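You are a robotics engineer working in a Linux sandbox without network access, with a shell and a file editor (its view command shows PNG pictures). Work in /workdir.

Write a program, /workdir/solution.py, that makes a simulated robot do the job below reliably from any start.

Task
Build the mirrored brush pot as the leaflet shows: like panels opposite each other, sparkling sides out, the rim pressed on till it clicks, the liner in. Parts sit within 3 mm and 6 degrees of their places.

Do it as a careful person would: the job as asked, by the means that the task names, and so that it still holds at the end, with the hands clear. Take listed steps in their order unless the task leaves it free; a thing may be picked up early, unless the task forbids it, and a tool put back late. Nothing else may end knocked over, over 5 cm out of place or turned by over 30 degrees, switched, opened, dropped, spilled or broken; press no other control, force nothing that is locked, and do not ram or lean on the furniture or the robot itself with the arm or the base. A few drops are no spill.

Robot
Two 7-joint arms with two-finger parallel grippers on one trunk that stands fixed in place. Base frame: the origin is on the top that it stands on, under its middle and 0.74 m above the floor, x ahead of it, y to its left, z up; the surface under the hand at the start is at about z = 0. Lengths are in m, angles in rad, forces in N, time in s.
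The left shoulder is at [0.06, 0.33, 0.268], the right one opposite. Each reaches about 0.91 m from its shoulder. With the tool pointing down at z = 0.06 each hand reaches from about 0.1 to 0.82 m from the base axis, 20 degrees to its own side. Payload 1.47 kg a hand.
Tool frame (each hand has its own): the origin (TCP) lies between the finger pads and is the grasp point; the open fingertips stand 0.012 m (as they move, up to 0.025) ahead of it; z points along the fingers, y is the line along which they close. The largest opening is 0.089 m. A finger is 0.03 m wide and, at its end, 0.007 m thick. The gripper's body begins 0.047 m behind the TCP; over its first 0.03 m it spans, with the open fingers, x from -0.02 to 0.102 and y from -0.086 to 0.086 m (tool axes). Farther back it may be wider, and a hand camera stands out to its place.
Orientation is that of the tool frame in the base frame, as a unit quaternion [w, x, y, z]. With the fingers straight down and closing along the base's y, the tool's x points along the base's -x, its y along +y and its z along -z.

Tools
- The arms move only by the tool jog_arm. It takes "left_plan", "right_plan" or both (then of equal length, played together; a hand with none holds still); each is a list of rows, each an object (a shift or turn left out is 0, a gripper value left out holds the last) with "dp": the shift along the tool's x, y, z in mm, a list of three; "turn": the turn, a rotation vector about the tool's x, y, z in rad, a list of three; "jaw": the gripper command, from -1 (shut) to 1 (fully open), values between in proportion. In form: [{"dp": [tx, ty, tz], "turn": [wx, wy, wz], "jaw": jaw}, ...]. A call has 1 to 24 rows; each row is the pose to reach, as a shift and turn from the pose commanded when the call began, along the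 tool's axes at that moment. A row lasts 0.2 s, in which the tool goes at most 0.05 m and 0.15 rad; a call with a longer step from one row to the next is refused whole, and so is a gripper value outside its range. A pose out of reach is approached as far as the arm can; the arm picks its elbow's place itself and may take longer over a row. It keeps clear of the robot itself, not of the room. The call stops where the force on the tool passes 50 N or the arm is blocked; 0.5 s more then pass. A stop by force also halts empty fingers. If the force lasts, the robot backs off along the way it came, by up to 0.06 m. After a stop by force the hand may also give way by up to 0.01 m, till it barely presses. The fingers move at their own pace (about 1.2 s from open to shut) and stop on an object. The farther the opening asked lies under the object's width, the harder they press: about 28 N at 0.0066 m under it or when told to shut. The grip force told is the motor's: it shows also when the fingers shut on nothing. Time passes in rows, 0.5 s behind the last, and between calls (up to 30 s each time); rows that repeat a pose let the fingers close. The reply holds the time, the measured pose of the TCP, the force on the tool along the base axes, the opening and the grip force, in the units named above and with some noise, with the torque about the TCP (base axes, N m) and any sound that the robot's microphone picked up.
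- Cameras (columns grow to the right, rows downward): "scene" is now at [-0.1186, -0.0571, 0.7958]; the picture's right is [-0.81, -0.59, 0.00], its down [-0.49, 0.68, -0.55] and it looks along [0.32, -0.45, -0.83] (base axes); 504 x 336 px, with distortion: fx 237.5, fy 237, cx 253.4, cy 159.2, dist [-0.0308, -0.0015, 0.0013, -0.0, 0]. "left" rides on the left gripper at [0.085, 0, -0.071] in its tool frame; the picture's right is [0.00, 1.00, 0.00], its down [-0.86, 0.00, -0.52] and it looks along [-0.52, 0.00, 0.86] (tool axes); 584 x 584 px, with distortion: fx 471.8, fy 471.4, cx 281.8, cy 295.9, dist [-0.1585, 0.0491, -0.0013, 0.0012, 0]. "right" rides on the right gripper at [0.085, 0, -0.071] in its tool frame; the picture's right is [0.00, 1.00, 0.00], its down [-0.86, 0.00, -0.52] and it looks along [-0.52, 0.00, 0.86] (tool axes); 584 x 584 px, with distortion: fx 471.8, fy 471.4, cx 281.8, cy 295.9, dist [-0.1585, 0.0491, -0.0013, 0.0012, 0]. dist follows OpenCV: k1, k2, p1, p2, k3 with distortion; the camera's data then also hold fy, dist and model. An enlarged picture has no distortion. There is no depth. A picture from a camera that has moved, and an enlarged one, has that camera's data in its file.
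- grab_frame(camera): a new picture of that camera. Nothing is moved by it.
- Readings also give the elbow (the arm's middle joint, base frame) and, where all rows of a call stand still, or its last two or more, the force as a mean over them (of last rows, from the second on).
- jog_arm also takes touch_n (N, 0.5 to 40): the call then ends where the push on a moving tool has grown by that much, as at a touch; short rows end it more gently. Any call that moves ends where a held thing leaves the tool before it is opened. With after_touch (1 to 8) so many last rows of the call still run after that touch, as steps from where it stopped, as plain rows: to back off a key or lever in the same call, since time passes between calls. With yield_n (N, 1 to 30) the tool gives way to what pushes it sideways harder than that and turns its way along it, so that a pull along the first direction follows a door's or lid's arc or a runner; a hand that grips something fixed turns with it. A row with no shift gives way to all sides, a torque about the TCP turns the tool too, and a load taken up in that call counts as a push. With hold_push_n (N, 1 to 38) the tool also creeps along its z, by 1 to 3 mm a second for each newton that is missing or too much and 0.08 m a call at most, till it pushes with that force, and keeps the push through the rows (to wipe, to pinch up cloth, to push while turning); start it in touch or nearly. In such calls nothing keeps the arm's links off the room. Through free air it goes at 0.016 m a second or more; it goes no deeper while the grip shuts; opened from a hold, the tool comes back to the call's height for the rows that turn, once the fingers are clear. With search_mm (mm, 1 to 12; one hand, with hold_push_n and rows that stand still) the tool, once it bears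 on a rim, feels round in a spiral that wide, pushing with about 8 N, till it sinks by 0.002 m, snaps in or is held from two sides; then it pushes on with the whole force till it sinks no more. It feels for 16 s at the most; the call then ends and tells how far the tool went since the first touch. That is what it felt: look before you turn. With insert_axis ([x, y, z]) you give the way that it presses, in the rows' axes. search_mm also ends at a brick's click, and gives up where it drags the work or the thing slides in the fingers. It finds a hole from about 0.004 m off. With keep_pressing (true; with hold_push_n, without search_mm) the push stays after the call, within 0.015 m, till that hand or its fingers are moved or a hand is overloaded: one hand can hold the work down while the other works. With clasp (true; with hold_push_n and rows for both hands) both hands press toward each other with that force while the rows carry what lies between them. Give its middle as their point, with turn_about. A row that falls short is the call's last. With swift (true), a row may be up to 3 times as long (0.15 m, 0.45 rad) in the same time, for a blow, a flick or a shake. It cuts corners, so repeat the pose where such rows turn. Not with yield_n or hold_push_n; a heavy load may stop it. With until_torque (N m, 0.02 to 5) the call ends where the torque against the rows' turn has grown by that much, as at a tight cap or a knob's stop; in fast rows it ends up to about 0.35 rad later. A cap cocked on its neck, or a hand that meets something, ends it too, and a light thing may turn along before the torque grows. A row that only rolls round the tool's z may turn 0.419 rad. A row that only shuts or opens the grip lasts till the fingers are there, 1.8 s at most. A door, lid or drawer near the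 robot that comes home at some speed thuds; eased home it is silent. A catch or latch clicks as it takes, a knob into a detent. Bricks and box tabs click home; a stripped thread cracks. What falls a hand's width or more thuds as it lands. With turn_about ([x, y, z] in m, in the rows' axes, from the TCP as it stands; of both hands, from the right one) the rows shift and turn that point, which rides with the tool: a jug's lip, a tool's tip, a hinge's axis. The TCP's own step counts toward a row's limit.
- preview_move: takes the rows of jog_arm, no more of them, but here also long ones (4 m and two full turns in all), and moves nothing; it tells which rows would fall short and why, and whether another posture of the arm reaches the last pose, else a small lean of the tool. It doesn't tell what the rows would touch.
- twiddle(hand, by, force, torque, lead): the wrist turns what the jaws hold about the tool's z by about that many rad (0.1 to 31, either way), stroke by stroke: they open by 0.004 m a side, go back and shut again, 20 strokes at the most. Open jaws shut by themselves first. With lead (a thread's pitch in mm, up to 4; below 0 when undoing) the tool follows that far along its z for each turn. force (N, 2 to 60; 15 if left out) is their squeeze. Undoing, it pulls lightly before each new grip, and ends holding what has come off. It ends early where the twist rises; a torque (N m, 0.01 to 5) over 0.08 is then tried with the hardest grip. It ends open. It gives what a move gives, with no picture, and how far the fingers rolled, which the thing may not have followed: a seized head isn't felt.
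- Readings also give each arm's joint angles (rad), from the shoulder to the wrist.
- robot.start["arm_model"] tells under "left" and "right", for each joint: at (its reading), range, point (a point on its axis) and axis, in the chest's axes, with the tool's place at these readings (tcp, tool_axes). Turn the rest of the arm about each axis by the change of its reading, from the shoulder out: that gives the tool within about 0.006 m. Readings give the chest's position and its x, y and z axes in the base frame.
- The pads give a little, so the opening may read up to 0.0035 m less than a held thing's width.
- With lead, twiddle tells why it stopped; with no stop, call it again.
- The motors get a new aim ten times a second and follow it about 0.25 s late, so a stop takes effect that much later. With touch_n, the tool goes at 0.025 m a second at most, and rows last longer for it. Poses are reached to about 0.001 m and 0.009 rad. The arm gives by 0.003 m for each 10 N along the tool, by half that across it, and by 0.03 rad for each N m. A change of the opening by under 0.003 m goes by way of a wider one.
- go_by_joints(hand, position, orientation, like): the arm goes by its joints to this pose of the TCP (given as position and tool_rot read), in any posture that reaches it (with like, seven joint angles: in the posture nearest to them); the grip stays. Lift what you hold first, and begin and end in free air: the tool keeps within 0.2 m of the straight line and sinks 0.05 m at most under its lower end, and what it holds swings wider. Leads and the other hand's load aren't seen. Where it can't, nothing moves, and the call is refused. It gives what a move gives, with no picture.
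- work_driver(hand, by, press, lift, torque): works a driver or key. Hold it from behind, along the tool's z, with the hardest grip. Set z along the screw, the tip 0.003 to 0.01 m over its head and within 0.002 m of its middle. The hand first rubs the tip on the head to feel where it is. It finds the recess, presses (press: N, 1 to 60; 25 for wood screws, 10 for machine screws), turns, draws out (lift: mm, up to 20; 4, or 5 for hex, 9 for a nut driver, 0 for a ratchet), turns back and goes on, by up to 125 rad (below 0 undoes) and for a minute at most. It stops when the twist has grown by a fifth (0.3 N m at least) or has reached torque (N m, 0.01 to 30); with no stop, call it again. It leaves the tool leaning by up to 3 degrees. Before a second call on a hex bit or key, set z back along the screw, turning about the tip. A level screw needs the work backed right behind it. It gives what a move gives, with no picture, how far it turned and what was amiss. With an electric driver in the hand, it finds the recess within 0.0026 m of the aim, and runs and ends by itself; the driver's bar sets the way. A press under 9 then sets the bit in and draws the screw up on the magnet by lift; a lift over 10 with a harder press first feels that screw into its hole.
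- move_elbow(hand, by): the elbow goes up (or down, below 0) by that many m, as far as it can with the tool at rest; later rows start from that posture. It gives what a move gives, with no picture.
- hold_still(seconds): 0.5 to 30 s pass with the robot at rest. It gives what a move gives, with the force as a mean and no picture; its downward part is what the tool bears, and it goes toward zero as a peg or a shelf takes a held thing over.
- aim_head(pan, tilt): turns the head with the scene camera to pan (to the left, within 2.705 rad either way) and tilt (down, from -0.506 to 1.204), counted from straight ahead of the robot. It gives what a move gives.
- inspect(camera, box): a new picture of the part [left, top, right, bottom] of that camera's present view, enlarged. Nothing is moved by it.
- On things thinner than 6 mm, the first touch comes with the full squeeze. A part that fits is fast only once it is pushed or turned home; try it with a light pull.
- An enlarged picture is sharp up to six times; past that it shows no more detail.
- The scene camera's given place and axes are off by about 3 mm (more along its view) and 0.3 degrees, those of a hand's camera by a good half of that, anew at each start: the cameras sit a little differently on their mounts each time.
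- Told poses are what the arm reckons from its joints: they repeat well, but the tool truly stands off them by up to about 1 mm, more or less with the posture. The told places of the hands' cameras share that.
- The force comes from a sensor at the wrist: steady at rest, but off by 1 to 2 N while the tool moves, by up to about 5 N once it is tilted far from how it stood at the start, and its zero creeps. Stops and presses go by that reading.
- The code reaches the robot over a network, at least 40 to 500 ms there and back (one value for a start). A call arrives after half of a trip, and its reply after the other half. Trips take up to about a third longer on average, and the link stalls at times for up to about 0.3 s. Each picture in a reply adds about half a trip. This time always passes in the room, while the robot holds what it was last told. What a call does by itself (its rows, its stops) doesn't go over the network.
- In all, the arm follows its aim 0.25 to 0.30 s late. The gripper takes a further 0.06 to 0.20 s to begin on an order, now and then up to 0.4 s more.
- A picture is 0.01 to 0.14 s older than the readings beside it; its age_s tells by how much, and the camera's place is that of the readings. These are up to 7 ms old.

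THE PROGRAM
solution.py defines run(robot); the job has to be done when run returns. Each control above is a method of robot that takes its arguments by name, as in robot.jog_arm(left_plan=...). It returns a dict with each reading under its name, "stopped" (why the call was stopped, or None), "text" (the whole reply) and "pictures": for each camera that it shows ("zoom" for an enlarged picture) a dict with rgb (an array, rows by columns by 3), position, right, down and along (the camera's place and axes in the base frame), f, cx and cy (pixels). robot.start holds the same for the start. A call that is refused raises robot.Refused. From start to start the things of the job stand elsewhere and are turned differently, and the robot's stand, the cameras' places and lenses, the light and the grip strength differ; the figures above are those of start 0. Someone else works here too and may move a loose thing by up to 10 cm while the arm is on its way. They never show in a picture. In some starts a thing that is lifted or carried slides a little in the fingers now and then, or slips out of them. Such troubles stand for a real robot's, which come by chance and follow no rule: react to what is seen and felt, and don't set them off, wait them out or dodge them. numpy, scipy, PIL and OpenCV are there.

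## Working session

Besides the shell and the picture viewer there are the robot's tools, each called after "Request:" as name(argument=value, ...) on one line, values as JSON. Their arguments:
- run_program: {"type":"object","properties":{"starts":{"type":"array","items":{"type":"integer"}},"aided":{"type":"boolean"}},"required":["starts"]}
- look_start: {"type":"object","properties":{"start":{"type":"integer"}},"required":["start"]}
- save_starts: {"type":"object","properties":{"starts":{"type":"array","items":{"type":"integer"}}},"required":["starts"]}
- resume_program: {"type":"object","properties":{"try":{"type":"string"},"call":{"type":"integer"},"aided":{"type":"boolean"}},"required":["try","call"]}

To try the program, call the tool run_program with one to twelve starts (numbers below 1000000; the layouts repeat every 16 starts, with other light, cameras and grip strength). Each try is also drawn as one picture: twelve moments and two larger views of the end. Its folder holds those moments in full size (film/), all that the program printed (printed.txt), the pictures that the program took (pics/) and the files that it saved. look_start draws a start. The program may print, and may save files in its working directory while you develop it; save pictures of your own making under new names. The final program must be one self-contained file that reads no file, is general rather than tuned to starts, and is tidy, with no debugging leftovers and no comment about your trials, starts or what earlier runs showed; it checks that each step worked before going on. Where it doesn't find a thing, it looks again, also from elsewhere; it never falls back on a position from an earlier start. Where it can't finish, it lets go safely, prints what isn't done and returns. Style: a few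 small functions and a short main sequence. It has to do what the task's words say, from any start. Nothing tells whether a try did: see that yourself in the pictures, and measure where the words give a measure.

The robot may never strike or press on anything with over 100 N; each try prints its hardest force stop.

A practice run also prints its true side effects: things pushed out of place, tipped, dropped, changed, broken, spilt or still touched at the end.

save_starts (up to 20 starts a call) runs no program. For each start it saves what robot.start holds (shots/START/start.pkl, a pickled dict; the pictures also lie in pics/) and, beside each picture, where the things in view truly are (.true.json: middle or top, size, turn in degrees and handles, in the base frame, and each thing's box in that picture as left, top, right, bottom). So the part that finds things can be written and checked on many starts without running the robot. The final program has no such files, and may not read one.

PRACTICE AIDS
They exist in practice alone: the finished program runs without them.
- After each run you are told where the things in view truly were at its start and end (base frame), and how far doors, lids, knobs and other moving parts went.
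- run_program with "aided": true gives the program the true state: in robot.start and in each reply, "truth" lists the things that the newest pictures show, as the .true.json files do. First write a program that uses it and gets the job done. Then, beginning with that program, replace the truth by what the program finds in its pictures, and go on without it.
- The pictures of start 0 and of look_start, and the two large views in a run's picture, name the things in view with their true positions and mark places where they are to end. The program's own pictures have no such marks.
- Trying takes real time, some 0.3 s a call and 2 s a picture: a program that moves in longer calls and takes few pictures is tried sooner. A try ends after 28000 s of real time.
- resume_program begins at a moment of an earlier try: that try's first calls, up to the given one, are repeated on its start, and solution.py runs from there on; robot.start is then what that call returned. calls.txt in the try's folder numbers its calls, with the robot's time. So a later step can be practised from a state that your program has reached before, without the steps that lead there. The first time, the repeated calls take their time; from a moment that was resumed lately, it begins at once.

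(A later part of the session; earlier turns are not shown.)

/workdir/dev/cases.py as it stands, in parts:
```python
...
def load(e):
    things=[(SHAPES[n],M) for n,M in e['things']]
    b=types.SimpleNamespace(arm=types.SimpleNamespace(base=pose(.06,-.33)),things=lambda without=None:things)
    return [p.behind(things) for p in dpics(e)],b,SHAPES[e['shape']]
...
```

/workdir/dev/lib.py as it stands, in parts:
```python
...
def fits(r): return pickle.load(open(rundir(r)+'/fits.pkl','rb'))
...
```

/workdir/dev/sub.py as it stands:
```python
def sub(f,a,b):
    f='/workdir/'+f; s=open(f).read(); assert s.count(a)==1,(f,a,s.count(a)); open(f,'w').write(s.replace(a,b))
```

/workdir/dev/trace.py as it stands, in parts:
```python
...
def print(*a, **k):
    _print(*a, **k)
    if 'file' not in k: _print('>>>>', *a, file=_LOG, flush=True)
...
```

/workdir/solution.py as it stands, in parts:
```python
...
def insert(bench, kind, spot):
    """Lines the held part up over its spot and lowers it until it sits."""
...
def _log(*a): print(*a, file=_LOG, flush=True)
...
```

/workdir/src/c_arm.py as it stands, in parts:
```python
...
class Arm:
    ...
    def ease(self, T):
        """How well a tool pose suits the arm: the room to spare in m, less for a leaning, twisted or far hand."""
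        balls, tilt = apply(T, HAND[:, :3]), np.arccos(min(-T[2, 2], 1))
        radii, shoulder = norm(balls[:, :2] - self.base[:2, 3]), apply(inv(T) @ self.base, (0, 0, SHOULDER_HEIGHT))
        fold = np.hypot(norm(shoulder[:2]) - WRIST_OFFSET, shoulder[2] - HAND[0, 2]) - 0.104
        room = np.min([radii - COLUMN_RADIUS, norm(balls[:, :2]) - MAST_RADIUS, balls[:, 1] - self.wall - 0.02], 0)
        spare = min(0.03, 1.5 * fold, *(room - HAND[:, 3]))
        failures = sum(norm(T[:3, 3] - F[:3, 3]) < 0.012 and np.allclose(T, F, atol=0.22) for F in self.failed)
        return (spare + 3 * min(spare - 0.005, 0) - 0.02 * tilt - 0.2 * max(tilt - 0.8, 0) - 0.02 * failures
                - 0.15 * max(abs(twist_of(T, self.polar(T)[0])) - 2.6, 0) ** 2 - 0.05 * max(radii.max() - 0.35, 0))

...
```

```bash
cd /workdir; cat src/e_handle.py src/f_stray.py
```

```text
# ---------------------------------------------------------------- handling the parts

def choose(bench, kind, stand):
    """Which part to take next, by which grip, and to which spot, so that the arm can reach the others too."""
    places = bench.stock(stand, kind)
    spots = [spot for spot in kind.spots if not any(spot is T for _, T in bench.parts[FOOT])]
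    taking = np.array([bench.ease(stand, place @ kind.grips) for place in places])
    setting = np.array([bench.ease(FOOT, spot @ kind.grips) for spot in spots])
    both = taking[:, None] + setting
    pairs = zip(*linear_sum_assignment(both.max(2), maximize=True))
    i, j = max(pairs, key=lambda pair: bench.arm.polar(bench.where[FOOT] @ spots[pair[1]])[1])
    return places[i], kind.grips[both[i, j].argmax()], spots[j]


def take_hold(bench, stand, grasp, width, spare=0.018):
    """Grips a part. The grasp is the tool's pose in the frame of the thing that the part stands in."""
    bench.arm.travel(drawn_back(bench.find(stand) @ grasp, 0.07), width + spare)
    bench.locate(stand)
    bench.arm.close_on(settled(bench.where[stand]) @ grasp, width)


def square_up(bench, grasps, width, spare=0.018):
    """Centres a part on the foot by closing the fingers on it, in the handiest of the grasps."""
    take_hold(bench, FOOT, grasps[np.argmax(bench.ease(FOOT, grasps))], width, spare)
    bench.arm.let_go()


def measure_load(arm):
    """The pose of the held part in the tool's frame, seen anew since it may have slid or swung."""
    (shape, held), load = arm.load[0], joined(arm.load)
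    picture = arm.look(apply(arm.tool, load.points))
    between_fingers = search(load, arm.tool, picture, leeway(y=2, roll=0.6))
    slides = [raised(between_fingers, -slid) for slid in (0, 0.008, 0.016, 0.024)]
    T, score = best_fit(load, slides, picture, leeway(2, 0, 5), HELD)
    swung, swung_score = best_fit(load, [T, between_fingers], picture, leeway(3, 0, 3, pitch=10), HELD)
    if swung_score > score + 0.04:
        T, score = swung, swung_score
    if score > 0.75 * SEEN:
        arm.load = [(shape, inv(arm.tool) @ T @ held)]
    return arm.load[0][1]


def clicked(arm):
    """Whether the rim has been heard to snap on, and not to come off again."""
    return [sound for sound in arm.sounds if sound in ('snap', 'pop')][-1:] == ['snap']


def insert(bench, kind, spot):
    """Lines the held part up over its spot and lowers it until it sits."""
    arm = bench.arm
    short = 0.011 if kind is LINERS else 0  # the rim is in the way of the fingers
    for x, y in (0, 0), (0, 0), (1.3, 0), (-1.3, 0), (0, 1.3), (0, -1.3):
        grip = inv(arm.load[0][1])
        arm.travel(raised(bench.find(FOOT) @ spot @ grip, kind.depth + 0.03), height=grip[2, 3] + 0.215)
        held = measure_load(arm)
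        with suppress(Trouble):
            bench.locate(FOOT)
        if FOOT in bench.where:
            seat = settled(bench.where[FOOT]) @ spot @ pose(x * MM, y * MM) @ inv(held)
            arm.move(raised(seat, kind.depth + 0.004))
            heights = np.arange(kind.depth + 0.003, short - 0.006, -0.0015)
            arm.jog([raised(seat, height) for k, height in enumerate(heights)
                     if k < 13 or k % 30 == 0 or height < short + 0.006], touch_n=7)
            if clicked(arm) if kind is RIMS else arm.tool[2, 3] - seat[2, 3] < short + min(kind.depth / 2, 0.02):
                return
            arm.move(raised(seat, kind.depth + 0.015), 0.01)
    raise Trouble('it does not go in')


def sits(bench, stand, kind, place):
    """Whether a part is seen at its place in a stand, from where the hand is."""
    bench.locate(stand)
    T = bench.where[stand] @ place
    picture = bench.arm.look(apply(T, kind.shape.points)).behind(bench.things())
    found, score = fit(kind.shape, T, picture, leeway(1, 1, 6, roll=2), leeway(1, 1, 1, 0.5, 0.5, 2))
    return score > SEEN and (np.abs(apply(found - T, kind.shape.middle)) < (3 * MM, 3 * MM, 5 * MM)).all()


def sits_after_all(bench, stand, kind, place):
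    """Whether a part is seen at its place in a stand, from one side or the other."""
    for side in -QUARTER, QUARTER:
        T = bench.find(stand) @ place
        bench.view_aslant(apply(T, kind.shape.middle), yaw_of(T) + side)
        if sits(bench, stand, kind, place):
            return True
    return False


def worst_lean(bench):
    """How far the most crooked post on the foot leans, and its spot turned so that it leans along y."""
    picture, leans = bench.locate(FOOT), [(0, None)]
    for spot in bench.stock(FOOT, POSTS):
        T, others = bench.where[FOOT] @ spot, [part for part in bench.contents(FOOT) if part[1] is not spot]
        found, score = fit(POST, T, picture.behind(placed(bench.where[FOOT], others)), leeway(roll=6, pitch=6), LEVEL)
        if score > SEEN:
            leans += zip(np.abs(inv(T) @ found)[:2, 2], (spot @ pose(yaw=QUARTER), spot))
    return max(leans, key=lambda entry: entry[0])


def straighten(bench):
    """Sets posts upright by their tenons, if they are seen to lean in their sockets."""
    for _ in range(0 if clicked(bench.arm) else 6):
        lean, spot = worst_lean(bench)
        if lean < 0.025:
            return
        square_up(bench, spot @ grips(2, (0, 0, 0.138)), 0.008, 0.028)


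def centre_liner(bench):
    for heading in 0, QUARTER:
        square_up(bench, turned(downward(z=0.173, heading=heading), 2), LINERS.width)


def make_room(bench):
    """Tows the foot by a post away from the arm's column, if it is too near for the hand to get all round it."""
    arm, foot = bench.arm, settled(bench.find(FOOT))
    outward = foot[:3, 3] - arm.base[:3, 3]
    if norm(outward) > 0.17:
        return
    way = max(((foot @ turn)[:3, 0] for turn in turned(pose(), 4)), key=lambda axis: axis @ outward)
    grasps = [grasp for grasp in bench.stock(FOOT, POSTS)[0] @ POSTS.grips if abs((foot @ grasp)[:3, 1] @ way) > 0.9]
    take_hold(bench, FOOT, grasps[np.argmax(bench.ease(FOOT, grasps))], POSTS.width)
    length = min((0.18 - norm(outward)) * norm(outward) / (way @ outward), 0.04)
    start = raised(arm.aim, 0.0015)
    arm.move(start)
    arm.move(pose(*way * (length + 0.005)) @ start, 0.003, touch_n=20)
    arm.move(pose(*way * -0.002) @ arm.aim)
    bench.where[FOOT] = pose(*(arm.tool - start)[:2, 3]) @ foot
    arm.move(raised(arm.aim, -0.0015))
    arm.let_go()
    square_up(bench, grasps, POSTS.width)


# ---------------------------------------------------------------- parts that have gone astray

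def upside_down(shape):
    return pose(*2 * shape.middle, yaw=QUARTER * (shape is POST), roll=np.pi)


def sideways(x, z):
    return downward(x, 0, z, np.pi, -QUARTER)


# ways: the poses in which it has the same outline; pinches: where to pick it up; holds: the left hand's grips;
# both with the width between the fingers
Handling = namedtuple('Handling', 'ways pinches holds')
HANDLING = {
    POST: Handling(turned(pose(), 4) + turned(upside_down(POST), 4), [(pose(z=z), 0.016) for z in (0.07, 0.09, 0.11)],
                   [(sideways(0.008, 0.018), 0.016)]),
    PANEL: Handling(turned(pose(), 2) + turned(upside_down(PANEL), 2),
                    [(pose(z=z, yaw=QUARTER), 0.062) for z in (0.075, 0.09)] + [(pose(0.012, 0, 0.088), 0.004)],
                    [(sideways(0.02, 0.018), 0.004), (pose(yaw=QUARTER) @ sideways(0.008, 0.02), 0.062)]),
    RIM: Handling(turned(pose(), 4), [(pose(0, 0.0375, 0.0065), 0.019), (pose(0, 0.0375, 0.0065, roll=QUARTER), 0.013)],
                  [(sideways(0.045, 0.0065) @ pose(yaw=side), 0.013) for side in (QUARTER, -QUARTER)]),
    LINER: Handling(turned(pose(), 24), [(pose(z=z), 0.054) for z in (0.08, 0.115)],
                    [(sideways(0.008, 0.02), 0.054)])}
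MISTAKES = {  # by what a first fit may be off, in rounds
    POST: [turned(pose(), 18), [pose(z=z * MM) for z in range(-18, 19, 6)]],
    PANEL: [[pose(z=z * MM) for z in range(-42, 43, 6)]],
    RIM: [[pose(x, y) for x, y in product((0, -0.0186, 0.0186), repeat=2)]],
    LINER: [[pose(z=z) for z in (0, -LINER.top, LINER.top)]]}
MEETING = -1.065, 0.58, 0.3  # where the left hand takes a part: bearing, radius and height from its column
PARKING = {'left': (0., 0.3, 0.38), 'right': (-0.8, 0.3, 0.38)}
PICK_SPARE = 0.012


def unexplained(cloud, bench):
    """The points of a cloud that belong to nothing known, without lone specks."""
    known = joined(bench.things())
    outside = (known.distance(cloud) > MM) & (cKDTree(known.points).query(cloud)[0] > 6 * MM)
    cloud = thinned(cloud[outside & (norm(cloud[:, :2] - bench.arm.base[:2, 3]) > COLUMN_RADIUS + 0.015)], 3 * MM)
    return cloud[cKDTree(cloud).query(cloud, 4)[0][:, 3] < 7 * MM]


def fit_anyhow(shape, T, pictures):
    """A stray part's pose from several pictures, and how well it is seen there, above all its two ends."""
    pictures, ends = Pictures(pictures[1:]), copy(shape)
    outer = np.abs(shape.points - shape.middle)[:, 2] > shape.middle[2] - MM
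    ends.points, ends.ways = shape.points[outer], shape.ways[outer]

    def judged(guess):
        found, score = fit(shape, guess, pictures, ROUGH, ROUGH)
        return found, min(score, (score + shows(pictures, ends, found, 1)) / 2)

    for mistakes in MISTAKES[shape]:
        T, best = max(map(judged, T @ mistakes), key=lambda result: result[1])
    return T, best


def top_shows(bench, shape, T):
    """Above 0 if the liner's mouth or the rim's gems are seen where that pose has them, below 0 if they are not."""
    x, y, z = T[:3, 2]
    if z < -0.35:
        return 0
    bench.view_aslant(apply(T, 2 * shape.middle), np.arctan2(y, x) + QUARTER * (z > 0.8))  # from aside: no glare
    picture = bench.arm.look(apply(T, shape.points[shape.points[:, 2] > shape.top - MM]))
    if shape is LINER:
        return fit(LINER_MOUTH, T, picture, leeway(3, 3), LEVEL)[1] - 0.6
    yellowness = lookup(colour_ratios(picture.rgb) - bench.grey, picture.project(apply(T, GEMS))[None])[0, :, 1]
    _log('gems', yellowness * 100, picture.sees(apply(T, GEMS), bench.things()).sum())
    return (0.18 - yellowness.clip(0, 0.4)) @ picture.sees(apply(T, GEMS), bench.things())


def find_stray(bench, shape, distance):
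    """The pose of a part that lies anyhow, if it is found. Other unknown things round it are noted as clutter."""
    bearing, radius = bench.arm.polar(bench.arm.lost_at)
    places = [(bearing, np.clip(radius, 0.24, 0.4)), *product(np.arange(-2, 2.1, 0.8), (0.24,)),
              *product((-1.6, -1., 0.9, 1.5), (0.45,))]
    points = np.array([bench.arm.from_polar(*place, 0)[:3, 3] for place in places])
    for point in points[np.argsort(norm(points - points[0]))]:
        pictures = bench.look_round(point, distance, 0.2, 0.3)
        clutter = unexplained(edge_cloud(pictures), bench)
        guesses = [fit_anyhow(shape, T, pictures) for T in likely_poses(shape, clutter)]
        for T in (T for T, score in sorted(guesses, key=lambda guess: -guess[1]) if score > SEEN / 2):
            T, score = fit_anyhow(shape, T, bench.look_round(apply(T, shape.middle), 0.33, 0.25, 0.07))
            if score > 0.36 + 0.35 * norm((T - bench.arm.lost_at)[:2, 3]):  # the farther off, the surer it has to be
                bench.clutter = clutter[(shape.distance(apply(inv(T), clutter)) > 7 * MM) & (clutter[:, 2] > 3 * MM)]
                ways = T, T @ upside_down(shape)
                return max(ways, key=lambda way: top_shows(bench, shape, way)) if shape in STANDS else T
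    return None


Pick = namedtuple('Pick', 'tool grip width firmness')


def picks(shape, T):
    """The ways to pinch a part from above. A post may be taken askew, since it rolls flat between the pads."""
    ways, pinches = HANDLING[shape][:2]
    skews = (0, 0.4, -0.4) if shape is POST else (0,)
    for way, (pinch, width), skew, pitch in product(ways, pinches, skews, np.arange(24) * np.pi / 12):
        lying, aimed = T @ pose(yaw=skew), way @ pinch @ pose(pitch=pitch)
        if (lying @ aimed)[2, 2] < -0.65:
            for depth, side in product((0.0015, 0.006, 0.014), (0, np.pi)):
                grip = aimed @ pose(z=depth - fingertip(width), yaw=side)
                yield Pick(lying @ grip, grip, width, depth - 0.03 * abs(skew) - 0.15 * norm(pinch[:3, 3] - shape.middle))


def best_pick(bench, shape, T):
    """The pick that suits the arm best and keeps clear of the table and of everything else."""
    around = coarse(bench.obstacles())
    floor = min(apply(T, shape.points)[:, 2].min(), 0) - MM

    def merit(pick):
        opening = pick.width + PICK_SPARE
        gap = min(clearance(pick.tool, opening, around), clearance(pick.grip, opening, shape) + 2 * MM, 5 * MM)
        lowest = min(apply(pick.tool, hand(width).points)[:, 2].min() for width in (pick.width, opening))
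        return bench.arm.ease(pick.tool) + pick.firmness + 8 * gap - 40 * max(floor - lowest, 0)

    _log('picks', [(round(merit(p), 3), round(bench.arm.ease(p.tool), 3), round(1000 * clearance(p.tool, p.width + PICK_SPARE, around)), p.width, np.round([*bench.arm.polar(p.tool), p.tool[2, 3], np.arccos(-p.tool[2, 2])], 2).tolist()) for p in [max(picks(shape, T), key=merit)]])
    return max(picks(shape, T), key=merit)


Pass = namedtuple('Pass', 'giving taking hold width')


def best_pass(arm, level, shape, held):
    """Poses of the right and the left hand in which the held part can pass between them."""
    def merit(way):
        gap = clearance(inv(way.taking) @ way.giving, round(arm.opening + 0.015, 3), hand(way.width + 0.02))
        return arm.ease(way.giving) + 4 * min(gap, 0.015) + 0.001 * way.taking[2, 0]

    rolls = level @ [pose(yaw=k * np.pi / 8) for k in range(-6, 7)]
    return max((Pass(taking @ inv(hold) @ way @ inv(held), taking, hold, width) for taking, way, (hold, width)
                in product(rolls, HANDLING[shape].ways, HANDLING[shape].holds)), key=merit)


def hand_over(bench):
    """Gives the held part to the left hand, which turns it upright to be gripped anew."""
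    arm, helper, (shape, held) = bench.arm, bench.helper, bench.arm.load[0]
    level = helper.from_polar(*MEETING, 0, -QUARTER)
    arm.travel(best_pass(arm, level, shape, held).giving)
    giving, taking, hold, width = best_pass(arm, level, shape, measure_load(arm))
    arm.travel(giving)
    for T in level, taking:
        helper.move(drawn_back(T, 0.1), opening=width + 0.02)
    helper.close_on(taking, width, 4 * MM)
    helper.load = [(shape, inv(hold))]
    arm.let_go(0.16)
    for T in level, level @ pose(yaw=-np.arctan2(hold[2, 1], hold[2, 0])):
        helper.move(T)


def put_down(bench, arm):
    """Sets what a hand holds on a free place of the table."""
    things = cKDTree(bench.obstacles().points[:, :2])
    x, y = max(product(np.arange(0.26, 0.4, 0.02), np.arange(-0.6, -0.05, 0.02)),
               key=lambda point: min(things.query(point)[0], 0.09) - 0.1 * norm(point - arm.tool[:2, 3]))
    place = arm.from_polar(*arm.polar(pose(x, y)), 0.01)
    arm.travel(raised(place, 0.16))
    arm.move(place, 0.008, touch_n=4)
    arm.let_go()


def park(arm):
    if arm.opening < WIDE_OPEN - 2 * MM:
        arm.let_go(0.1)
        arm.grip(WIDE_OPEN)
    arm.travel(arm.from_polar(*PARKING[arm.hand]), height=0.38)
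```

```bash
cd /workdir; cat src/g_main.py dev/trace.py dev/inject.py lg.sh seg.sh
```

```text
# ---------------------------------------------------------------- the job

ORDER = [POSTS] * 4 + [MIRRORS] * 2 + [GLITTERS] * 2 + [RIMS, LINERS]


class Errand:
    """One part on its way to the foot. Each step returns the step that is to follow."""

    def __init__(self, bench, kind):
        self.bench, self.arm, self.helper, self.kind = bench, bench.arm, bench.helper, kind
        self.home, self.spot, self.setbacks = None, None, 0
        self.distances = [0.4, 0.33, 0.45]  # from which to search for it, if it goes astray

    def fetch(self):
        """Takes the part from its stand, or back from the left hand."""
        bench, kind = self.bench, self.kind
        stand = kind.shape if self.helper.load else kind.stand
        bench.where.update(placed(self.helper.tool, self.helper.load))
        bench.find(FOOT)
        bench.survey([stand])
        if stand in bench.where and not bench.stock(stand, kind):
            bench.take_stock(stand)
        if not bench.stock(stand, kind):
            return self.fetch if self.helper.load else self.retrieve
        place, grip, spot = choose(bench, kind, stand)
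        take_hold(bench, stand, place @ grip, kind.width)
        self.home, self.spot = place if bench.contents(stand) else None, spot
        self.arm.load = [(kind.shape, inv(grip))]
        bench.take_out(stand, place)
        if self.helper.load:
            park(self.helper)
        self.arm.move(raised(self.arm.aim, 0.03), 0.006)
        return self.set_in

    def set_in(self):
        insert(self.bench, self.kind, self.spot)
        self.arm.let_go()
        self.arm.lost_at = self.arm.tool
        (centre_liner if self.kind is LINERS else straighten)(self.bench)
        return None if sits(self.bench, FOOT, self.kind, self.spot) else self.look_for

    def look_for(self):
        """Looks whether the part has dropped into its spot or back into its stand."""
        bench, kind = self.bench, self.kind
        if sits_after_all(bench, FOOT, kind, self.spot) and (kind is not RIMS or clicked(self.arm)):
            return None
        if self.home is not None and sits_after_all(bench, kind.stand, kind, self.home):
            bench.parts[kind.stand], self.spot = UNSORTED[kind.stand], None
            return self.fetch
        bench.strays.add(kind.shape)
        return self.retrieve

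    def retrieve(self):
        """Picks the part up from wherever it lies."""
        bench, arm, shape = self.bench, self.arm, self.kind.shape
        if not self.distances:
            raise Lost('the %s is nowhere to be seen' % self.kind.name)
        self.spot = None
        T = find_stray(bench, shape, self.distances[0])
        if T is None:
            self.distances.pop(0)
            raise Trouble('it was not found')
        if shape is self.kind.stand and T[2, 2] > 0.99:
            bench.where[shape] = T
            return self.fetch
        pick = best_pick(bench, shape, T)
        arm.travel(drawn_back(pick.tool, 0.16), pick.width + PICK_SPARE)
        arm.close_on(pick.tool, pick.width, 4 * MM)
        arm.load = [(shape, inv(pick.grip))]
        arm.move(raised(drawn_back(arm.aim, 0.02), 0.02), 0.006)
        return self.regrip

    def regrip(self):
        hand_over(self.bench)
        self.bench.view([raised(self.bench.find(FOOT), 0.075)], 0.33)
        straighten(self.bench)
        return self.fetch

    def regroup(self):
        """Frees the empty hands after a trouble, and goes on from where the part is now."""
        bench, kind = self.bench, self.kind
        free_hands(bench)
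        bench.forget(kind.shape)
        if self.arm.load or self.helper.load:
            return self.regrip if self.arm.load else self.fetch
        if self.spot is not None:
            return self.look_for
        self.setbacks += 1
        if kind.shape in bench.strays and (kind.shape is kind.stand or self.setbacks % 3):
            return self.retrieve
        bench.forget(kind.stand)
        return self.fetch


def free_hands(bench):
    """Draws back the hands that hold nothing."""
    for arm in bench.arm, bench.helper:
        with suppress(Trouble):
            arm.jog([arm.aim] * 8)
    if not bench.arm.load:
        bench.arm.let_go()
    if not bench.helper.load:
        park(bench.helper)


def pursue(name, step, recover):
    """Follows a step and those that it leads to until none is left. After a trouble it goes on with recover."""
    for _ in range(40):
        try:
            _log('== step', name, getattr(step, '__name__', ''))
            step = step()
        except Trouble as trouble:
            print('%s: %s' % (name, trouble))
            step = recover
        if step is None:
            return
    raise Lost('too much went wrong with the %s' % name)


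def persist(bench, name, action):
    """Repeats an action of the empty hand until it works."""
    def again():
        free_hands(bench)
        action(bench)

    pursue(name, lambda: action(bench), again)


def look_over(bench):
    park(bench.helper)
    bench.survey(list(STANDS))
    bench.calibrate()


def add(bench, kind):
    errand = Errand(bench, kind)
    pursue(kind.name, errand.fetch, errand.regroup)
    bench.parts[FOOT].append((kind, errand.spot))


def withdraw(bench):
    """Leaves both hands empty and clear of everything."""
    for arm in bench.arm, bench.helper:
        with suppress(Trouble):
            if arm.load:
                put_down(bench, arm)
            park(arm)


def run(robot):
    bench = Bench(robot)
    try:
        persist(bench, 'survey', look_over)
        add(bench, ORDER[0])
        persist(bench, 'foot', make_room)
        for kind in ORDER[1:]:
            add(bench, kind)
        print('The pot is built.')
    except Lost as reason:
        print('Not set in: %s (%s).' % (', '.join(kind.name for kind in ORDER[len(bench.parts[FOOT]):]), reason))
    withdraw(bench)


# ================================================================ DEV TRACE
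import pickle as _pk, sys as _sys, time as _time, traceback as _tb
np.set_printoptions(precision=1, suppress=True, linewidth=250)
_LOG = open('log.txt', 'w'); _FITS = []; _Q = []; _S = dict(n=0, truth=[], all={})
def _log(*a): print(*a, file=_LOG, flush=True)
_print = print
def _wrap(a, p): return (a + p / 2) % p - p / 2
def _md(v): return np.r_[v[:3] * 1000, np.degrees(v[3:])]
def _who():
    f = _sys._getframe(2); o = []
    while f and len(o) < 3:
        n = f.f_code.co_name
        if not n.startswith(('_', '<')) and n not in ('jog', 'look', 'fit', 'call', 'best_fit'): o.append(n)
        f = f.f_back
    return '<'.join(o[:2])
class _Robot:
    def __init__(s, r): s._r = r; s.start = r.start; s.Refused = r.Refused; s._see(r.start)
    def _see(s, r):
        _S['last'] = (_S['truth'] + _S.get('last', []))[:150]; _S['truth'] = r.get('truth') or []
        for t in _S['truth']:
            if t['name'] in ('stone pot foot', 'post block', 'panel block', 'square pot rim', 'teal pot liner'):
                o = _S['all'].get(t['name'])
                if o and (norm(np.subtract(o['centre'], t['centre'])) > 0.003) and t['centre'][2] < 0.07:
                    _log('   ## TRUTH moved', t['name'], o['centre'], o['yaw'], '->', t['centre'], t['yaw'], t['tilt'])
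                _S['all'][t['name']] = t
    def __getattr__(s, name):
        fn = getattr(s._r, name)
        def call(**kw):
            r = fn(**kw); _S['n'] += 1
            if r.get('pictures'):
                s._see(r)
                for p in r['pictures'].values(): p['n'] = _S['n']; p['truth'] = _S['truth']
            elif 'right_position' in r:
                ex = ' '.join('%s=%s' % (k[:22], str(v)[:150]) for k, v in r.items() if k == 'heard' or 'reach' in k or not k.startswith(('left', 'right', 'chest', 'head', 'text', 'pictures', 'truth', 'stop', 'clock')))
                h = 'left_' if 'left_plan' in kw or kw.get('hand') == 'left' else 'right_'
                _log(_S['n'], 't%.0f' % r['clock'] + ' LEFT' * (h == 'left_'), _who(), np.array(r[h + 'position']) * 1000, 'F', np.array(r[h + 'force']), 'o%.1f g%.0f e%.0f q7 %.2f' % (r[h + 'opening'] * 1000, r[h + 'gripper_force'], r[h + 'elbow'][2] * 1000, r[h + 'joint angles'][6]), (r['stopped'] or '')[11:72], ex)
            if 'right_elbow' in r: _Q.append(np.r_[_S['n'], r['right_position'], r['right_tool_rot'], r['right_elbow'], r['right_joint angles']])
            return r
        return call
_NAMES = {'foot': 'foot', 'post block': 'post block', 'panel block': 'panel block', 'post': 'grooved', 'panel': 'r panel', 'rim': 'rim', 'liner': 'liner'}
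_fit = fit
def fit(shape, guess, picture, span, slack):
    t0 = _time.process_time(); T, score = _fit(shape, guess, picture, span, slack)
    return (T, score) if _S.get('quiet') else _note(shape, guess, picture, span, slack, T, score, t0)
_best = best_fit
def best_fit(shape, guesses, picture, span, slack):
    t0 = _time.process_time(); _S['quiet'] = 1; T, score = _best(shape, guesses, picture, span, slack); _S['quiet'] = 0
    return _note(shape, guesses[0], picture, span, slack, T, score, t0)
_anyhow = fit_anyhow
def fit_anyhow(shape, guess, pictures):
    t0 = _time.process_time(); _S['quiet'] = 1; T, score = _anyhow(shape, guess, pictures); _S['quiet'] = 0
    return _note(shape, guess, Pictures(pictures[1:]), ROUGH, ROUGH, T, score, t0)
def _note(shape, guess, picture, span, slack, T, score, t0):
    many = getattr(picture, 'pictures', [picture]); picture = many[0]
    first, inner = getattr(shape, '_things', [(shape, np.eye(4))])[0]
    mid = np.array([0, 0, {'post': .055, 'rim': .009}.get(first.name, first.top / 2)]); P = T @ inner; c = apply(P, mid); err = ''
    ts = [t for t in picture.data.get('truth', []) if _NAMES.get(first.name, '?') in t['name']]
    if ts:
        t = min(ts, key=lambda t: norm(t['centre'] - c)); err = 'ERR %s yaw %.1f tilt %s/%.1f' % ((c - t['centre']) * 1000, np.degrees(_wrap(yaw_of(P) - np.radians(t['yaw']), 2 * np.pi if first.name in ('post', 'panel') else first.period)), t['tilt'], np.degrees(np.arccos(min(P[2, 2], 1))))
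        if _who().startswith('measure_load'): err += ' SLID %s' % (guess[:3, :3].T @ (t['centre'] - apply(guess @ inner, mid)) * 1000)
    _log('   fit#%d pic%s' % (len(_FITS), picture.data.get('n')), _who(), shape.name, '%.2f' % score, _md(to_vector(inv(guess) @ T)), err, '%.1fs' % (_time.process_time() - t0))
    flat = lambda things: [(s2.name, M @ M2) for s, M in things for s2, M2 in getattr(s, '_things', [(s, np.eye(4))])]
    _FITS.append(dict(who=_who(), shape=flat(getattr(shape, '_things', [(shape, np.eye(4))])), guess=guess, data={k: v for k, v in picture.data.items() if k != 'rgb'}, camera=picture.camera, in_view=flat(picture.in_view), span=span, slack=slack, more=[({k: v for k, v in p.data.items() if k not in ('rgb', 'truth')}, p.camera, flat(p.in_view)) for p in many[1:]], T=T, score=score))
    return T, score
_joined = joined
def joined(things):
    w = _joined(things); w._things = [(s2, T @ T2) for s, T in things for s2, T2 in getattr(s, '_things', [(s, np.eye(4))])]; return w
def print(*a, **k):
    _print(*a, **k)
    if 'file' not in k: _print('>>>>', *a, file=_LOG, flush=True)
def _verdict(robot):
    T = _S['truth'] + _S['last']; f = [t for t in T if 'foot' in t['name']]
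    if not f: return
    F = inv(pose(*f[0]['centre'][:2], 0, np.radians(f[0]['yaw']))); o = {}
    for t in T[::-1]:
        c = apply(F, t['centre'])
        if norm(c[:2]) < 0.06 and 'foot' not in t['name']:
            g = np.round(c[:2] / .036); z, y0 = {'post': (.079, 135), 'panel': (.078, 90), 'rim': (.143, 0), 'liner': (.092, 0)}[t['name'].split()[-1]]
            dy = _wrap(t['yaw'] - f[0]['yaw'] - np.degrees(np.arctan2(g[1], g[0])) - y0, 360 if y0 else 90 if z > .1 else .1)
            o[t['name'][:2], *g] = (norm(c - [*g * .036, z]) * 1000, max(abs(dy), t['tilt']))
    print('VERDICT', len(o), 'parts, worst mm/deg', np.max(list(o.values()), 0) if o else '')
_run = run
def run(robot):
    try: _run(_Robot(robot)); _verdict(robot)
    except Lost as e: print('LOST', e)
    except Exception: print(_tb.format_exc()[-700:])
    finally: _pk.dump(_FITS, open('fits.pkl', 'wb')); np.save('q.npy', _Q)

_travel = Arm.travel; _PLAN = {}
def _travel2(s, T, opening=None, height=TRAVEL_HEIGHT):
    if 'rng' not in _PLAN and s.hand == 'right':
        _PLAN['rng'] = rng = np.random.default_rng(int(s.lens['rgb'].sum())); _PLAN['which'] = list(_WHICH(rng)); _PLAN['n'] = -1
    if s.load and _sys._getframe(1).f_code.co_name == 'insert' and _PLAN['n'] in _PLAN['which']:
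        _PLAN['which'].remove(_PLAN['n']); u = _PLAN['rng'].uniform(-0.3, 1)
        if u < 0: s.move(raised(s.aim, (height - s.aim[2, 3]) * (1 + u / 0.3)))
        else:
            P = lambda T: np.r_[s.polar(T), height, twist_of(T, s.polar(T)[0])]; p = P(s.aim) * (1 - u) + P(T) * u; _travel(s, s.from_polar(*p), height=height)
        s.load = []; s.lost_at = s.tool; s.grip(s.opening + 0.008); s.grip(0)
        raise Trouble('INJECTED drop')
    _travel(s, T, opening, height)
Arm.travel = _travel2
_add = add
def add(bench, kind):
    _PLAN['n'] += 1; _add(bench, kind)
_WHICH = lambda rng: [rng.integers(4, 6), rng.integers(6, 8), 9]
#!/bin/bash
# lg.sh run pattern [tail]
cd /workdir; grep -E "$2" runs/${1/_/_start}/log.txt | sed -E 's/ pic[0-9]+//; s/ [0-9.]+s$//; s/row [0-9]+ \(right hand\): //; s/the force on the tool changed.{0,14}/TOUCH /; s/  */ /g; s/\[ /[/g; s/ \]/]/g; s/-0\. /0 /g; s/\. / /g; s/\.\]/]/g' | cut -c1-230 | tail -${3:-200}
#!/bin/bash
# seg.sh run 'start regex' nth before count [exclude regex]
cd /workdir; ./lg.sh $1 . 100000 > /tmp/seg.txt; n=$(grep -n -E "$2" /tmp/seg.txt | sed -n ${3}p | cut -d: -f1); tail -n +$((n-$4)) /tmp/seg.txt | grep -v -E "${6:-XXXX}" | head -$5 | sed -E 's/ t[0-9]+//; s/ e[0-9]+ q7/ q/'
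```

```bash
cd /workdir; python3 - <<'E'
import sys; sys.path.insert(0,'dev')
from sub import sub
sub('src/c_arm.py', "np.arccos(min(-T[2, 2], 1))", "np.arccos(np.clip(-T[2, 2], -1, 1))")
E
cat > final.sh <<'E'
#!/bin/bash
# final.sh: build the clean solution.py
cd /workdir; cat src/[a-z]_*.py | grep -v '_log(' > solution.py; python3 -c "import solution" && wc -l solution.py; rm -rf __pycache__
E
chmod +x final.sh; ./final.sh; for s in 50 52 55 58; do echo == $s; cat runs/032_start$s/printed.txt | cut -c1-200 | uniq -c | head -40; done
```

```text
1360 solution.py
== 50
      1 mirror panel: INJECTED drop
      1 glitter panel: INJECTED drop
      1 liner: INJECTED drop
     11 liner: it found no way there; nothing moved
      1 liner: stopped (right hand): the force on the tool passed its limit at 59 N (the readings are from after the stop); the commanded pose is now the measured one
      1 liner: it found no way there; nothing moved
      5 liner: the fingers met something on their way
      1 Not set in: liner (too much went wrong with the liner).
      1 VERDICT 9 parts, worst mm/deg [1.4 0. ]
== 52
      1 mirror panel: INJECTED drop
      1 glitter panel: INJECTED drop
      1 liner: INJECTED drop
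      1 liner: it was not found
      1 solution.py:590: RuntimeWarning: invalid value encountered in arccos
      1   balls, tilt = apply(T, HAND[:, :3]), np.arccos(min(-T[2, 2], 1))
      1 The pot is built.
      1 VERDICT 10 parts, worst mm/deg [  1. 180.]
== 55
      1 post: it slipped out of the fingers
      1 mirror panel: INJECTED drop
      1 mirror panel: it slipped out of the fingers
      1 glitter panel: INJECTED drop
      1 liner: INJECTED drop
      1 solution.py:590: RuntimeWarning: invalid value encountered in arccos
      1   balls, tilt = apply(T, HAND[:, :3]), np.arccos(min(-T[2, 2], 1))
      1 The pot is built.
      1 VERDICT 10 parts, worst mm/deg [  1.5 180. ]
== 58
      1 mirror panel: INJECTED drop
     20 mirror panel: the fingers met something on their way
      1 Not set in: mirror panel, glitter panel, glitter panel, rim, liner (too much went wrong with the mirror panel).
      1 VERDICT 5 parts, worst mm/deg [1.1 3. ]
```

Request:
run_program(starts=[100,101,102])

```text
start 100: the program ran to its end; ended at 485 s after 294 calls; force stops 0; side effects: none; picture: runs/033_start100/film.png
truly, at the start (base frame, m): stone pot foot middle [0.297, -0.35, 0.012], turned 75.0 degrees; grooved post middle [0.116, -0.172, 0.079], turned 174.0 degrees; crushed mirror panel middle [0.118, -0.497, 0.064], turned -81.0 degrees; grooved post middle [0.11, -0.23, 0.079], turned 174.0 degrees; glitter panel middle [0.129, -0.591, 0.064], turned -81.0 degrees; grooved post middle [0.173, -0.178, 0.079], turned 174.0 degrees; crushed mirror panel middle [0.169, -0.49, 0.064], turned -81.0 degrees; grooved post middle [0.168, -0.235, 0.079], turned 174.0 degrees; glitter panel middle [0.18, -0.583, 0.064], turned -81.0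 degrees; teal pot liner middle [0.106, -0.73, 0.068], turned 41.0 degrees; square pot rim middle [0.342, -0.066, 0.009], turned 44.0 degrees; panel block middle [0.149, -0.54, 0.017], turned -81.0 degrees; braced canvas middle [0.27, 0.095, 0.008], turned 0.0 degrees
truly, at the end (base frame, m): stone pot foot middle [0.297, -0.35, 0.012], turned 75.0 degrees; grooved post middle [0.271, -0.306, 0.079], turned -105.0 degrees; crushed mirror panel middle [0.262, -0.341, 0.078], turned -105.0 degrees; grooved post middle [0.341, -0.325, 0.079], turned 164.0 degrees; glitter panel middle [0.306, -0.315, 0.078], turned 165.0 degrees; grooved post middle [0.323, -0.394, 0.079], turned 75.0 degrees; crushed mirror panel middle [0.331, -0.359, 0.078], turned 75.0 degrees; grooved post middle [0.253, -0.376, 0.079], turned -15.0 degrees; glitter panel middle [0.288, -0.385, 0.078], turned -15.0 degrees; teal pot liner middle [0.298, -0.35, 0.092], turned 27.0 degrees; square pot rim middle [0.297, -0.35, 0.143], turned 75.0 degrees; short frame moulding middle [0.275, 0.294, 0.011], turned 180.0 degrees; panel block middle [0.149, -0.54, 0.017], turned -81.0 degrees; short frame moulding middle [0.275, 0.216, 0.011], turned 180.0 degrees; picture frame leaflet middle [0.569, 0.52, 0.133], turned -90.0 degrees; brush pot leaflet middle [0.539, -0.41, 0.133], turned -80.0 degrees
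The pot is built.

start 101: the program ran to its end; ended at 517 s after 320 calls; force stops 0; side effects: none; picture: runs/033_start101/film.png
truly, at the start (base frame, m): stone pot foot middle [0.191, -0.39, 0.012], turned -9.0 degrees; grooved post middle [0.24, -0.189, 0.079], turned 172.0 degrees; crushed mirror panel middle [0.242, -0.571, 0.064], turned -56.0 degrees; grooved post middle [0.233, -0.247, 0.079], turned 172.0 degrees; glitter panel middle [0.292, -0.65, 0.064], turned -56.0 degrees; grooved post middle [0.298, -0.197, 0.079], turned 172.0 degrees; crushed mirror panel middle [0.285, -0.542, 0.064], turned -56.0 degrees; grooved post middle [0.29, -0.254, 0.079], turned 172.0 degrees; glitter panel middle [0.335, -0.621, 0.064], turned -56.0 degrees; teal pot liner middle [0.086, -0.526, 0.068], turned -93.0 degrees; square pot rim middle [0.064, -0.195, 0.009], turned 82.0 degrees; panel block middle [0.288, -0.596, 0.017], turned -56.0 degrees; braced canvas middle [0.27, 0.045, 0.008], turned 0.0 degrees; post block middle [0.265, -0.222, 0.012], turned -98.0 degrees; brush pot leaflet middle [0.528, -0.354, 0.133], turned -99.0 degrees; short frame moulding middle [0.275, 0.166, 0.011], turned 180.0 degrees
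truly, at the end (base frame, m): stone pot foot middle [0.226, -0.401, 0.012], turned -2.0 degrees; grooved post middle [0.188, -0.435, 0.079], turned -2.0 degrees; crushed mirror panel middle [0.225, -0.437, 0.078], turned -3.0 degrees; grooved post middle [0.192, -0.363, 0.079], turned -92.0 degrees; glitter panel middle [0.191, -0.4, 0.078], turned -93.0 degrees; grooved post middle [0.261, -0.438, 0.079], turned 88.0 degrees; crushed mirror panel middle [0.229, -0.365, 0.078], turned 177.0 degrees; grooved post middle [0.264, -0.366, 0.079], turned 178.0 degrees; glitter panel middle [0.263, -0.403, 0.078], turned 87.0 degrees; teal pot liner middle [0.226, -0.401, 0.092], turned 84.0 degrees; square pot rim middle [0.226, -0.401, 0.143], turned -2.0 degrees; panel block middle [0.289, -0.596, 0.017], turned -56.0 degrees; picture frame leaflet middle [0.569, 0.47, 0.133], turned -90.0 degrees; short frame moulding middle [0.275, 0.244, 0.011], turned 180.0 degrees; short frame moulding middle [0.275, 0.166, 0.011], turned 180.0 degrees; brush pot leaflet middle [0.528, -0.354, 0.133], turned -99.0 degrees
The pot is built.

start 102: the program ran to its end; ended at 530 s after 298 calls; force stops 0; side effects: none; picture: runs/033_start102/film.png
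truly, at the start (base frame, m): stone pot foot middle [0.234, -0.387, 0.012], turned -1.0 degrees; grooved post middle [0.272, -0.215, 0.079], turned -168.0 degrees; crushed mirror panel middle [0.21, -0.547, 0.064], turned -82.0 degrees; grooved post middle [0.284, -0.272, 0.079], turned -168.0 degrees; glitter panel middle [0.22, -0.64, 0.064], turned -82.0 degrees; grooved post middle [0.328, -0.203, 0.079], turned -168.0 degrees; crushed mirror panel middle [0.262, -0.54, 0.064], turned -82.0 degrees; grooved post middle [0.341, -0.259, 0.079], turned -168.0 degrees; glitter panel middle [0.271, -0.633, 0.064], turned -82.0 degrees; teal pot liner middle [0.368, -0.444, 0.068], turned -90.0 degrees; square pot rim middle [0.231, -0.105, 0.009], turned 172.0 degrees; braced canvas middle [0.27, 0.045, 0.008], turned 0.0 degrees; post block middle [0.306, -0.237, 0.012], turned -78.0 degrees; short frame moulding middle [0.275, 0.166, 0.011], turned 180.0 degrees; panel block middle [0.241, -0.59, 0.017], turned -82.0 degrees; brush pot leaflet middle [0.534, -0.36, 0.133], turned -90.0 degrees
truly, at the end (base frame, m): stone pot foot middle [0.234, -0.387, 0.012], turned 0.0 degrees; grooved post middle [0.198, -0.351, 0.079], turned -90.0 degrees; crushed mirror panel middle [0.198, -0.387, 0.078], turned -90.0 degrees; grooved post middle [0.198, -0.423, 0.079], turned -1.0 degrees; glitter panel middle [0.234, -0.423, 0.078], turned 0.0 degrees; grooved post middle [0.27, -0.351, 0.079], turned 179.0 degrees; crushed mirror panel middle [0.27, -0.387, 0.078], turned 89.0 degrees; grooved post middle [0.269, -0.423, 0.079], turned 90.0 degrees; glitter panel middle [0.234, -0.351, 0.078], turned 179.0 degrees; teal pot liner middle [0.235, -0.387, 0.092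], turned -178.0 degrees; square pot rim middle [0.234, -0.387, 0.143], turned 0.0 degrees; panel block middle [0.241, -0.59, 0.017], turned -82.0 degrees; picture frame leaflet middle [0.569, 0.47, 0.133], turned -90.0 degrees; short frame moulding middle [0.275, 0.244, 0.011], turned 180.0 degrees; short frame moulding middle [0.275, 0.166, 0.011], turned 180.0 degrees; brush pot leaflet middle [0.534, -0.36, 0.133], turned -90.0 degrees
The pot is built.
```

```bash
cd /workdir; cat dev/lib.py; python3 - <<'E'
import pickle, numpy as np
for s in (52,55):
    F=pickle.load(open(f'runs/032_start{s}/fits.pkl','rb'))
    print(s)
    for t in F[-1]['data']['truth']:
        if any(k in t['name'] for k in ('post','panel','foot')): print('  ',t['name'],t['centre'],t['yaw'],t['tilt'])
E
ls runs/032_start52
```

```text
import pickle,time,json,sys,glob,os
from PIL import Image
exec(''.join(open(f).read() for f in sorted(glob.glob('/workdir/src/[a-z]_*.py'))))
np.set_printoptions(precision=2,suppress=True,linewidth=200)
SHAPES={v.name:v for v in list(globals().values()) if isinstance(v,Shape)}
def mmdeg(v): return np.r_[v[:3]*1000,np.degrees(v[3:])]
def draw(pic,items,txt='',k=1,every=1):
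    im=np.clip(255*(pic.rgb/max(np.percentile(pic.rgb,99),1))**0.8,0,255).astype(np.uint8); im=cv2.resize(im,None,fx=k,fy=k,interpolation=cv2.INTER_CUBIC if k>1 else cv2.INTER_AREA)
    for sh,T in items:
        for u in pic.outline(sh,T)[0][::every]:
            x,y=np.round((u+.5)*k-.5).astype(int); im[y,x]=(255,0,255) if sh.name not in ('post','rim') else (0,0,255)
    im=np.ascontiguousarray(im[::-1,::-1])
    cv2.putText(im,txt,(3,14),0,0.5,(0,255,0)); return im
def sheet(ims,c,out='/tmp/v.png'):
    h=max(i.shape[0] for i in ims); w=max(i.shape[1] for i in ims); W=np.zeros((h*((len(ims)+c-1)//c),w*min(c,len(ims)),3),np.uint8)
    for i,m in enumerate(ims): W[h*(i//c):h*(i//c)+m.shape[0],w*(i%c):w*(i%c)+m.shape[1]]=m
    Image.fromarray(W).save(out)
def rundir(r): return glob.glob(f'/workdir/runs/{r.replace("_","_start") if "start" not in r else os.path.basename(r)}')[0]
def fits(r): return pickle.load(open(rundir(r)+'/fits.pkl','rb'))
_IDX={}
def rgbof(r,d):
    if r not in _IDX: _IDX[r]=[(f,json.load(open(f))) for f in sorted(glob.glob(rundir(r)+'/pics/*.json')) if 'true' not in f]
    f=min(_IDX[r],key=lambda e:norm(np.subtract(e[1]['position'],d['position']))*1000+sum(abs(e[1][k]-d[k]) for k in('f','cx','cy'))+100*abs(e[1].get('age_s',0)-d.get('age_s',0)))[0]
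    return np.array(Image.open(f[:-5]+'.png').convert('RGB'))
def unpack(r,f):
    un=lambda L:[(SHAPES[n],M) for n,M in L]
    return joined(un(f['shape'])),Picture(dict(f['data'],rgb=rgbof(r,f['data'])),f['camera'],un(f['in_view']))
def drops(pat='020*'):
    out=[]
    for d in sorted(glob.glob(f'/workdir/runs/{pat}/drops.pkl')):
        for k,e in enumerate(pickle.load(open(d,'rb'))):
            e['id']='%s.%d'%(d.split('start')[1].split('/')[0],k); e['things']=[(SHAPES[n],M) for n,M in e['things']]; out.append(e)
    return out
def dpics(e): return [Picture(d,c,[(SHAPES[n],M) for n,M in v]) for d,c,v in e['pics']]
def five(r,k):
    """the five look_round pictures behind fit k, the known things, the truth"""
    f=fits(r)[k]; un=lambda L:[(SHAPES[n],M) for n,M in L]
    ps=[Picture(dict(d,rgb=rgbof(r,d)),c,un(v)) for d,c,v in [(f['data'],f['camera'],f['in_view'])]+f['more']]
    d=f['data']; i=min(range(len(_IDX[r])),key=lambda i:norm(np.subtract(_IDX[r][i][1]['position'],d['position']))*1000+sum(abs(_IDX[r][i][1][k]-d[k]) for k in('f','cx','cy'))+100*abs(_IDX[r][i][1].get('age_s',0)-d.get('age_s',0)))
    fn,d0=_IDX[r][i-1]; d0=dict(d0,rgb=np.array(Image.open(fn[:-5]+'.png').convert('RGB')))
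    ps.insert(0,Picture(d0,told_camera(d0)@inv(told_camera(d))@f['camera'],[]))
    class B:
        class arm: base=pose(.06,-.33)
        def things(s,without=None): return [(a,M) for a,M in un(f['in_view']) if a.name not in('finger','palm')]
    return ps,B(),d['truth'],SHAPES[f['shape'][0][0]]
52
   stone pot foot [0.297, -0.35, 0.012] 75.0 0
   grooved post [0.322, -0.395, 0.079] 75.0 0
   grooved post [0.253, -0.376, 0.079] -15.0 0
   glitter panel [0.306, -0.315, 0.078] 165.0 0
   grooved post [0.271, -0.306, 0.079] -105.0 0
   crushed mirror panel [0.332, -0.36, 0.078] 75.0 0
   grooved post [0.341, -0.324, 0.079] 165.0 0
   glitter panel [0.288, -0.385, 0.078] 165.0 180
   post block [0.142, -0.204, 0.012] -96.0 0
   panel block [0.149, -0.54, 0.017] -81.0 0
55
   stone pot foot [0.241, -0.339, 0.012] 121.0 0
   grooved post [0.229, -0.388, 0.079] 30.0 0
   crushed mirror panel [0.21, -0.357, 0.078] -59.0 0
   grooved post [0.254, -0.289, 0.079] -147.0 0
   glitter panel [0.259, -0.37, 0.078] 31.0 0
   grooved post [0.192, -0.326, 0.079] -61.0 0
   crushed mirror panel [0.272, -0.321, 0.078] 121.0 0
   grooved post [0.291, -0.352, 0.079] -149.0 180
   glitter panel [0.224, -0.308, 0.078] -149.0 0
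   post block [0.175, -0.174, 0.012] -94.0 0
   panel block [0.246, -0.561, 0.017] -108.0 0
calls.txt
film
film.png
fits.pkl
log.txt
pics
printed.txt
q.npy
solution.py
```

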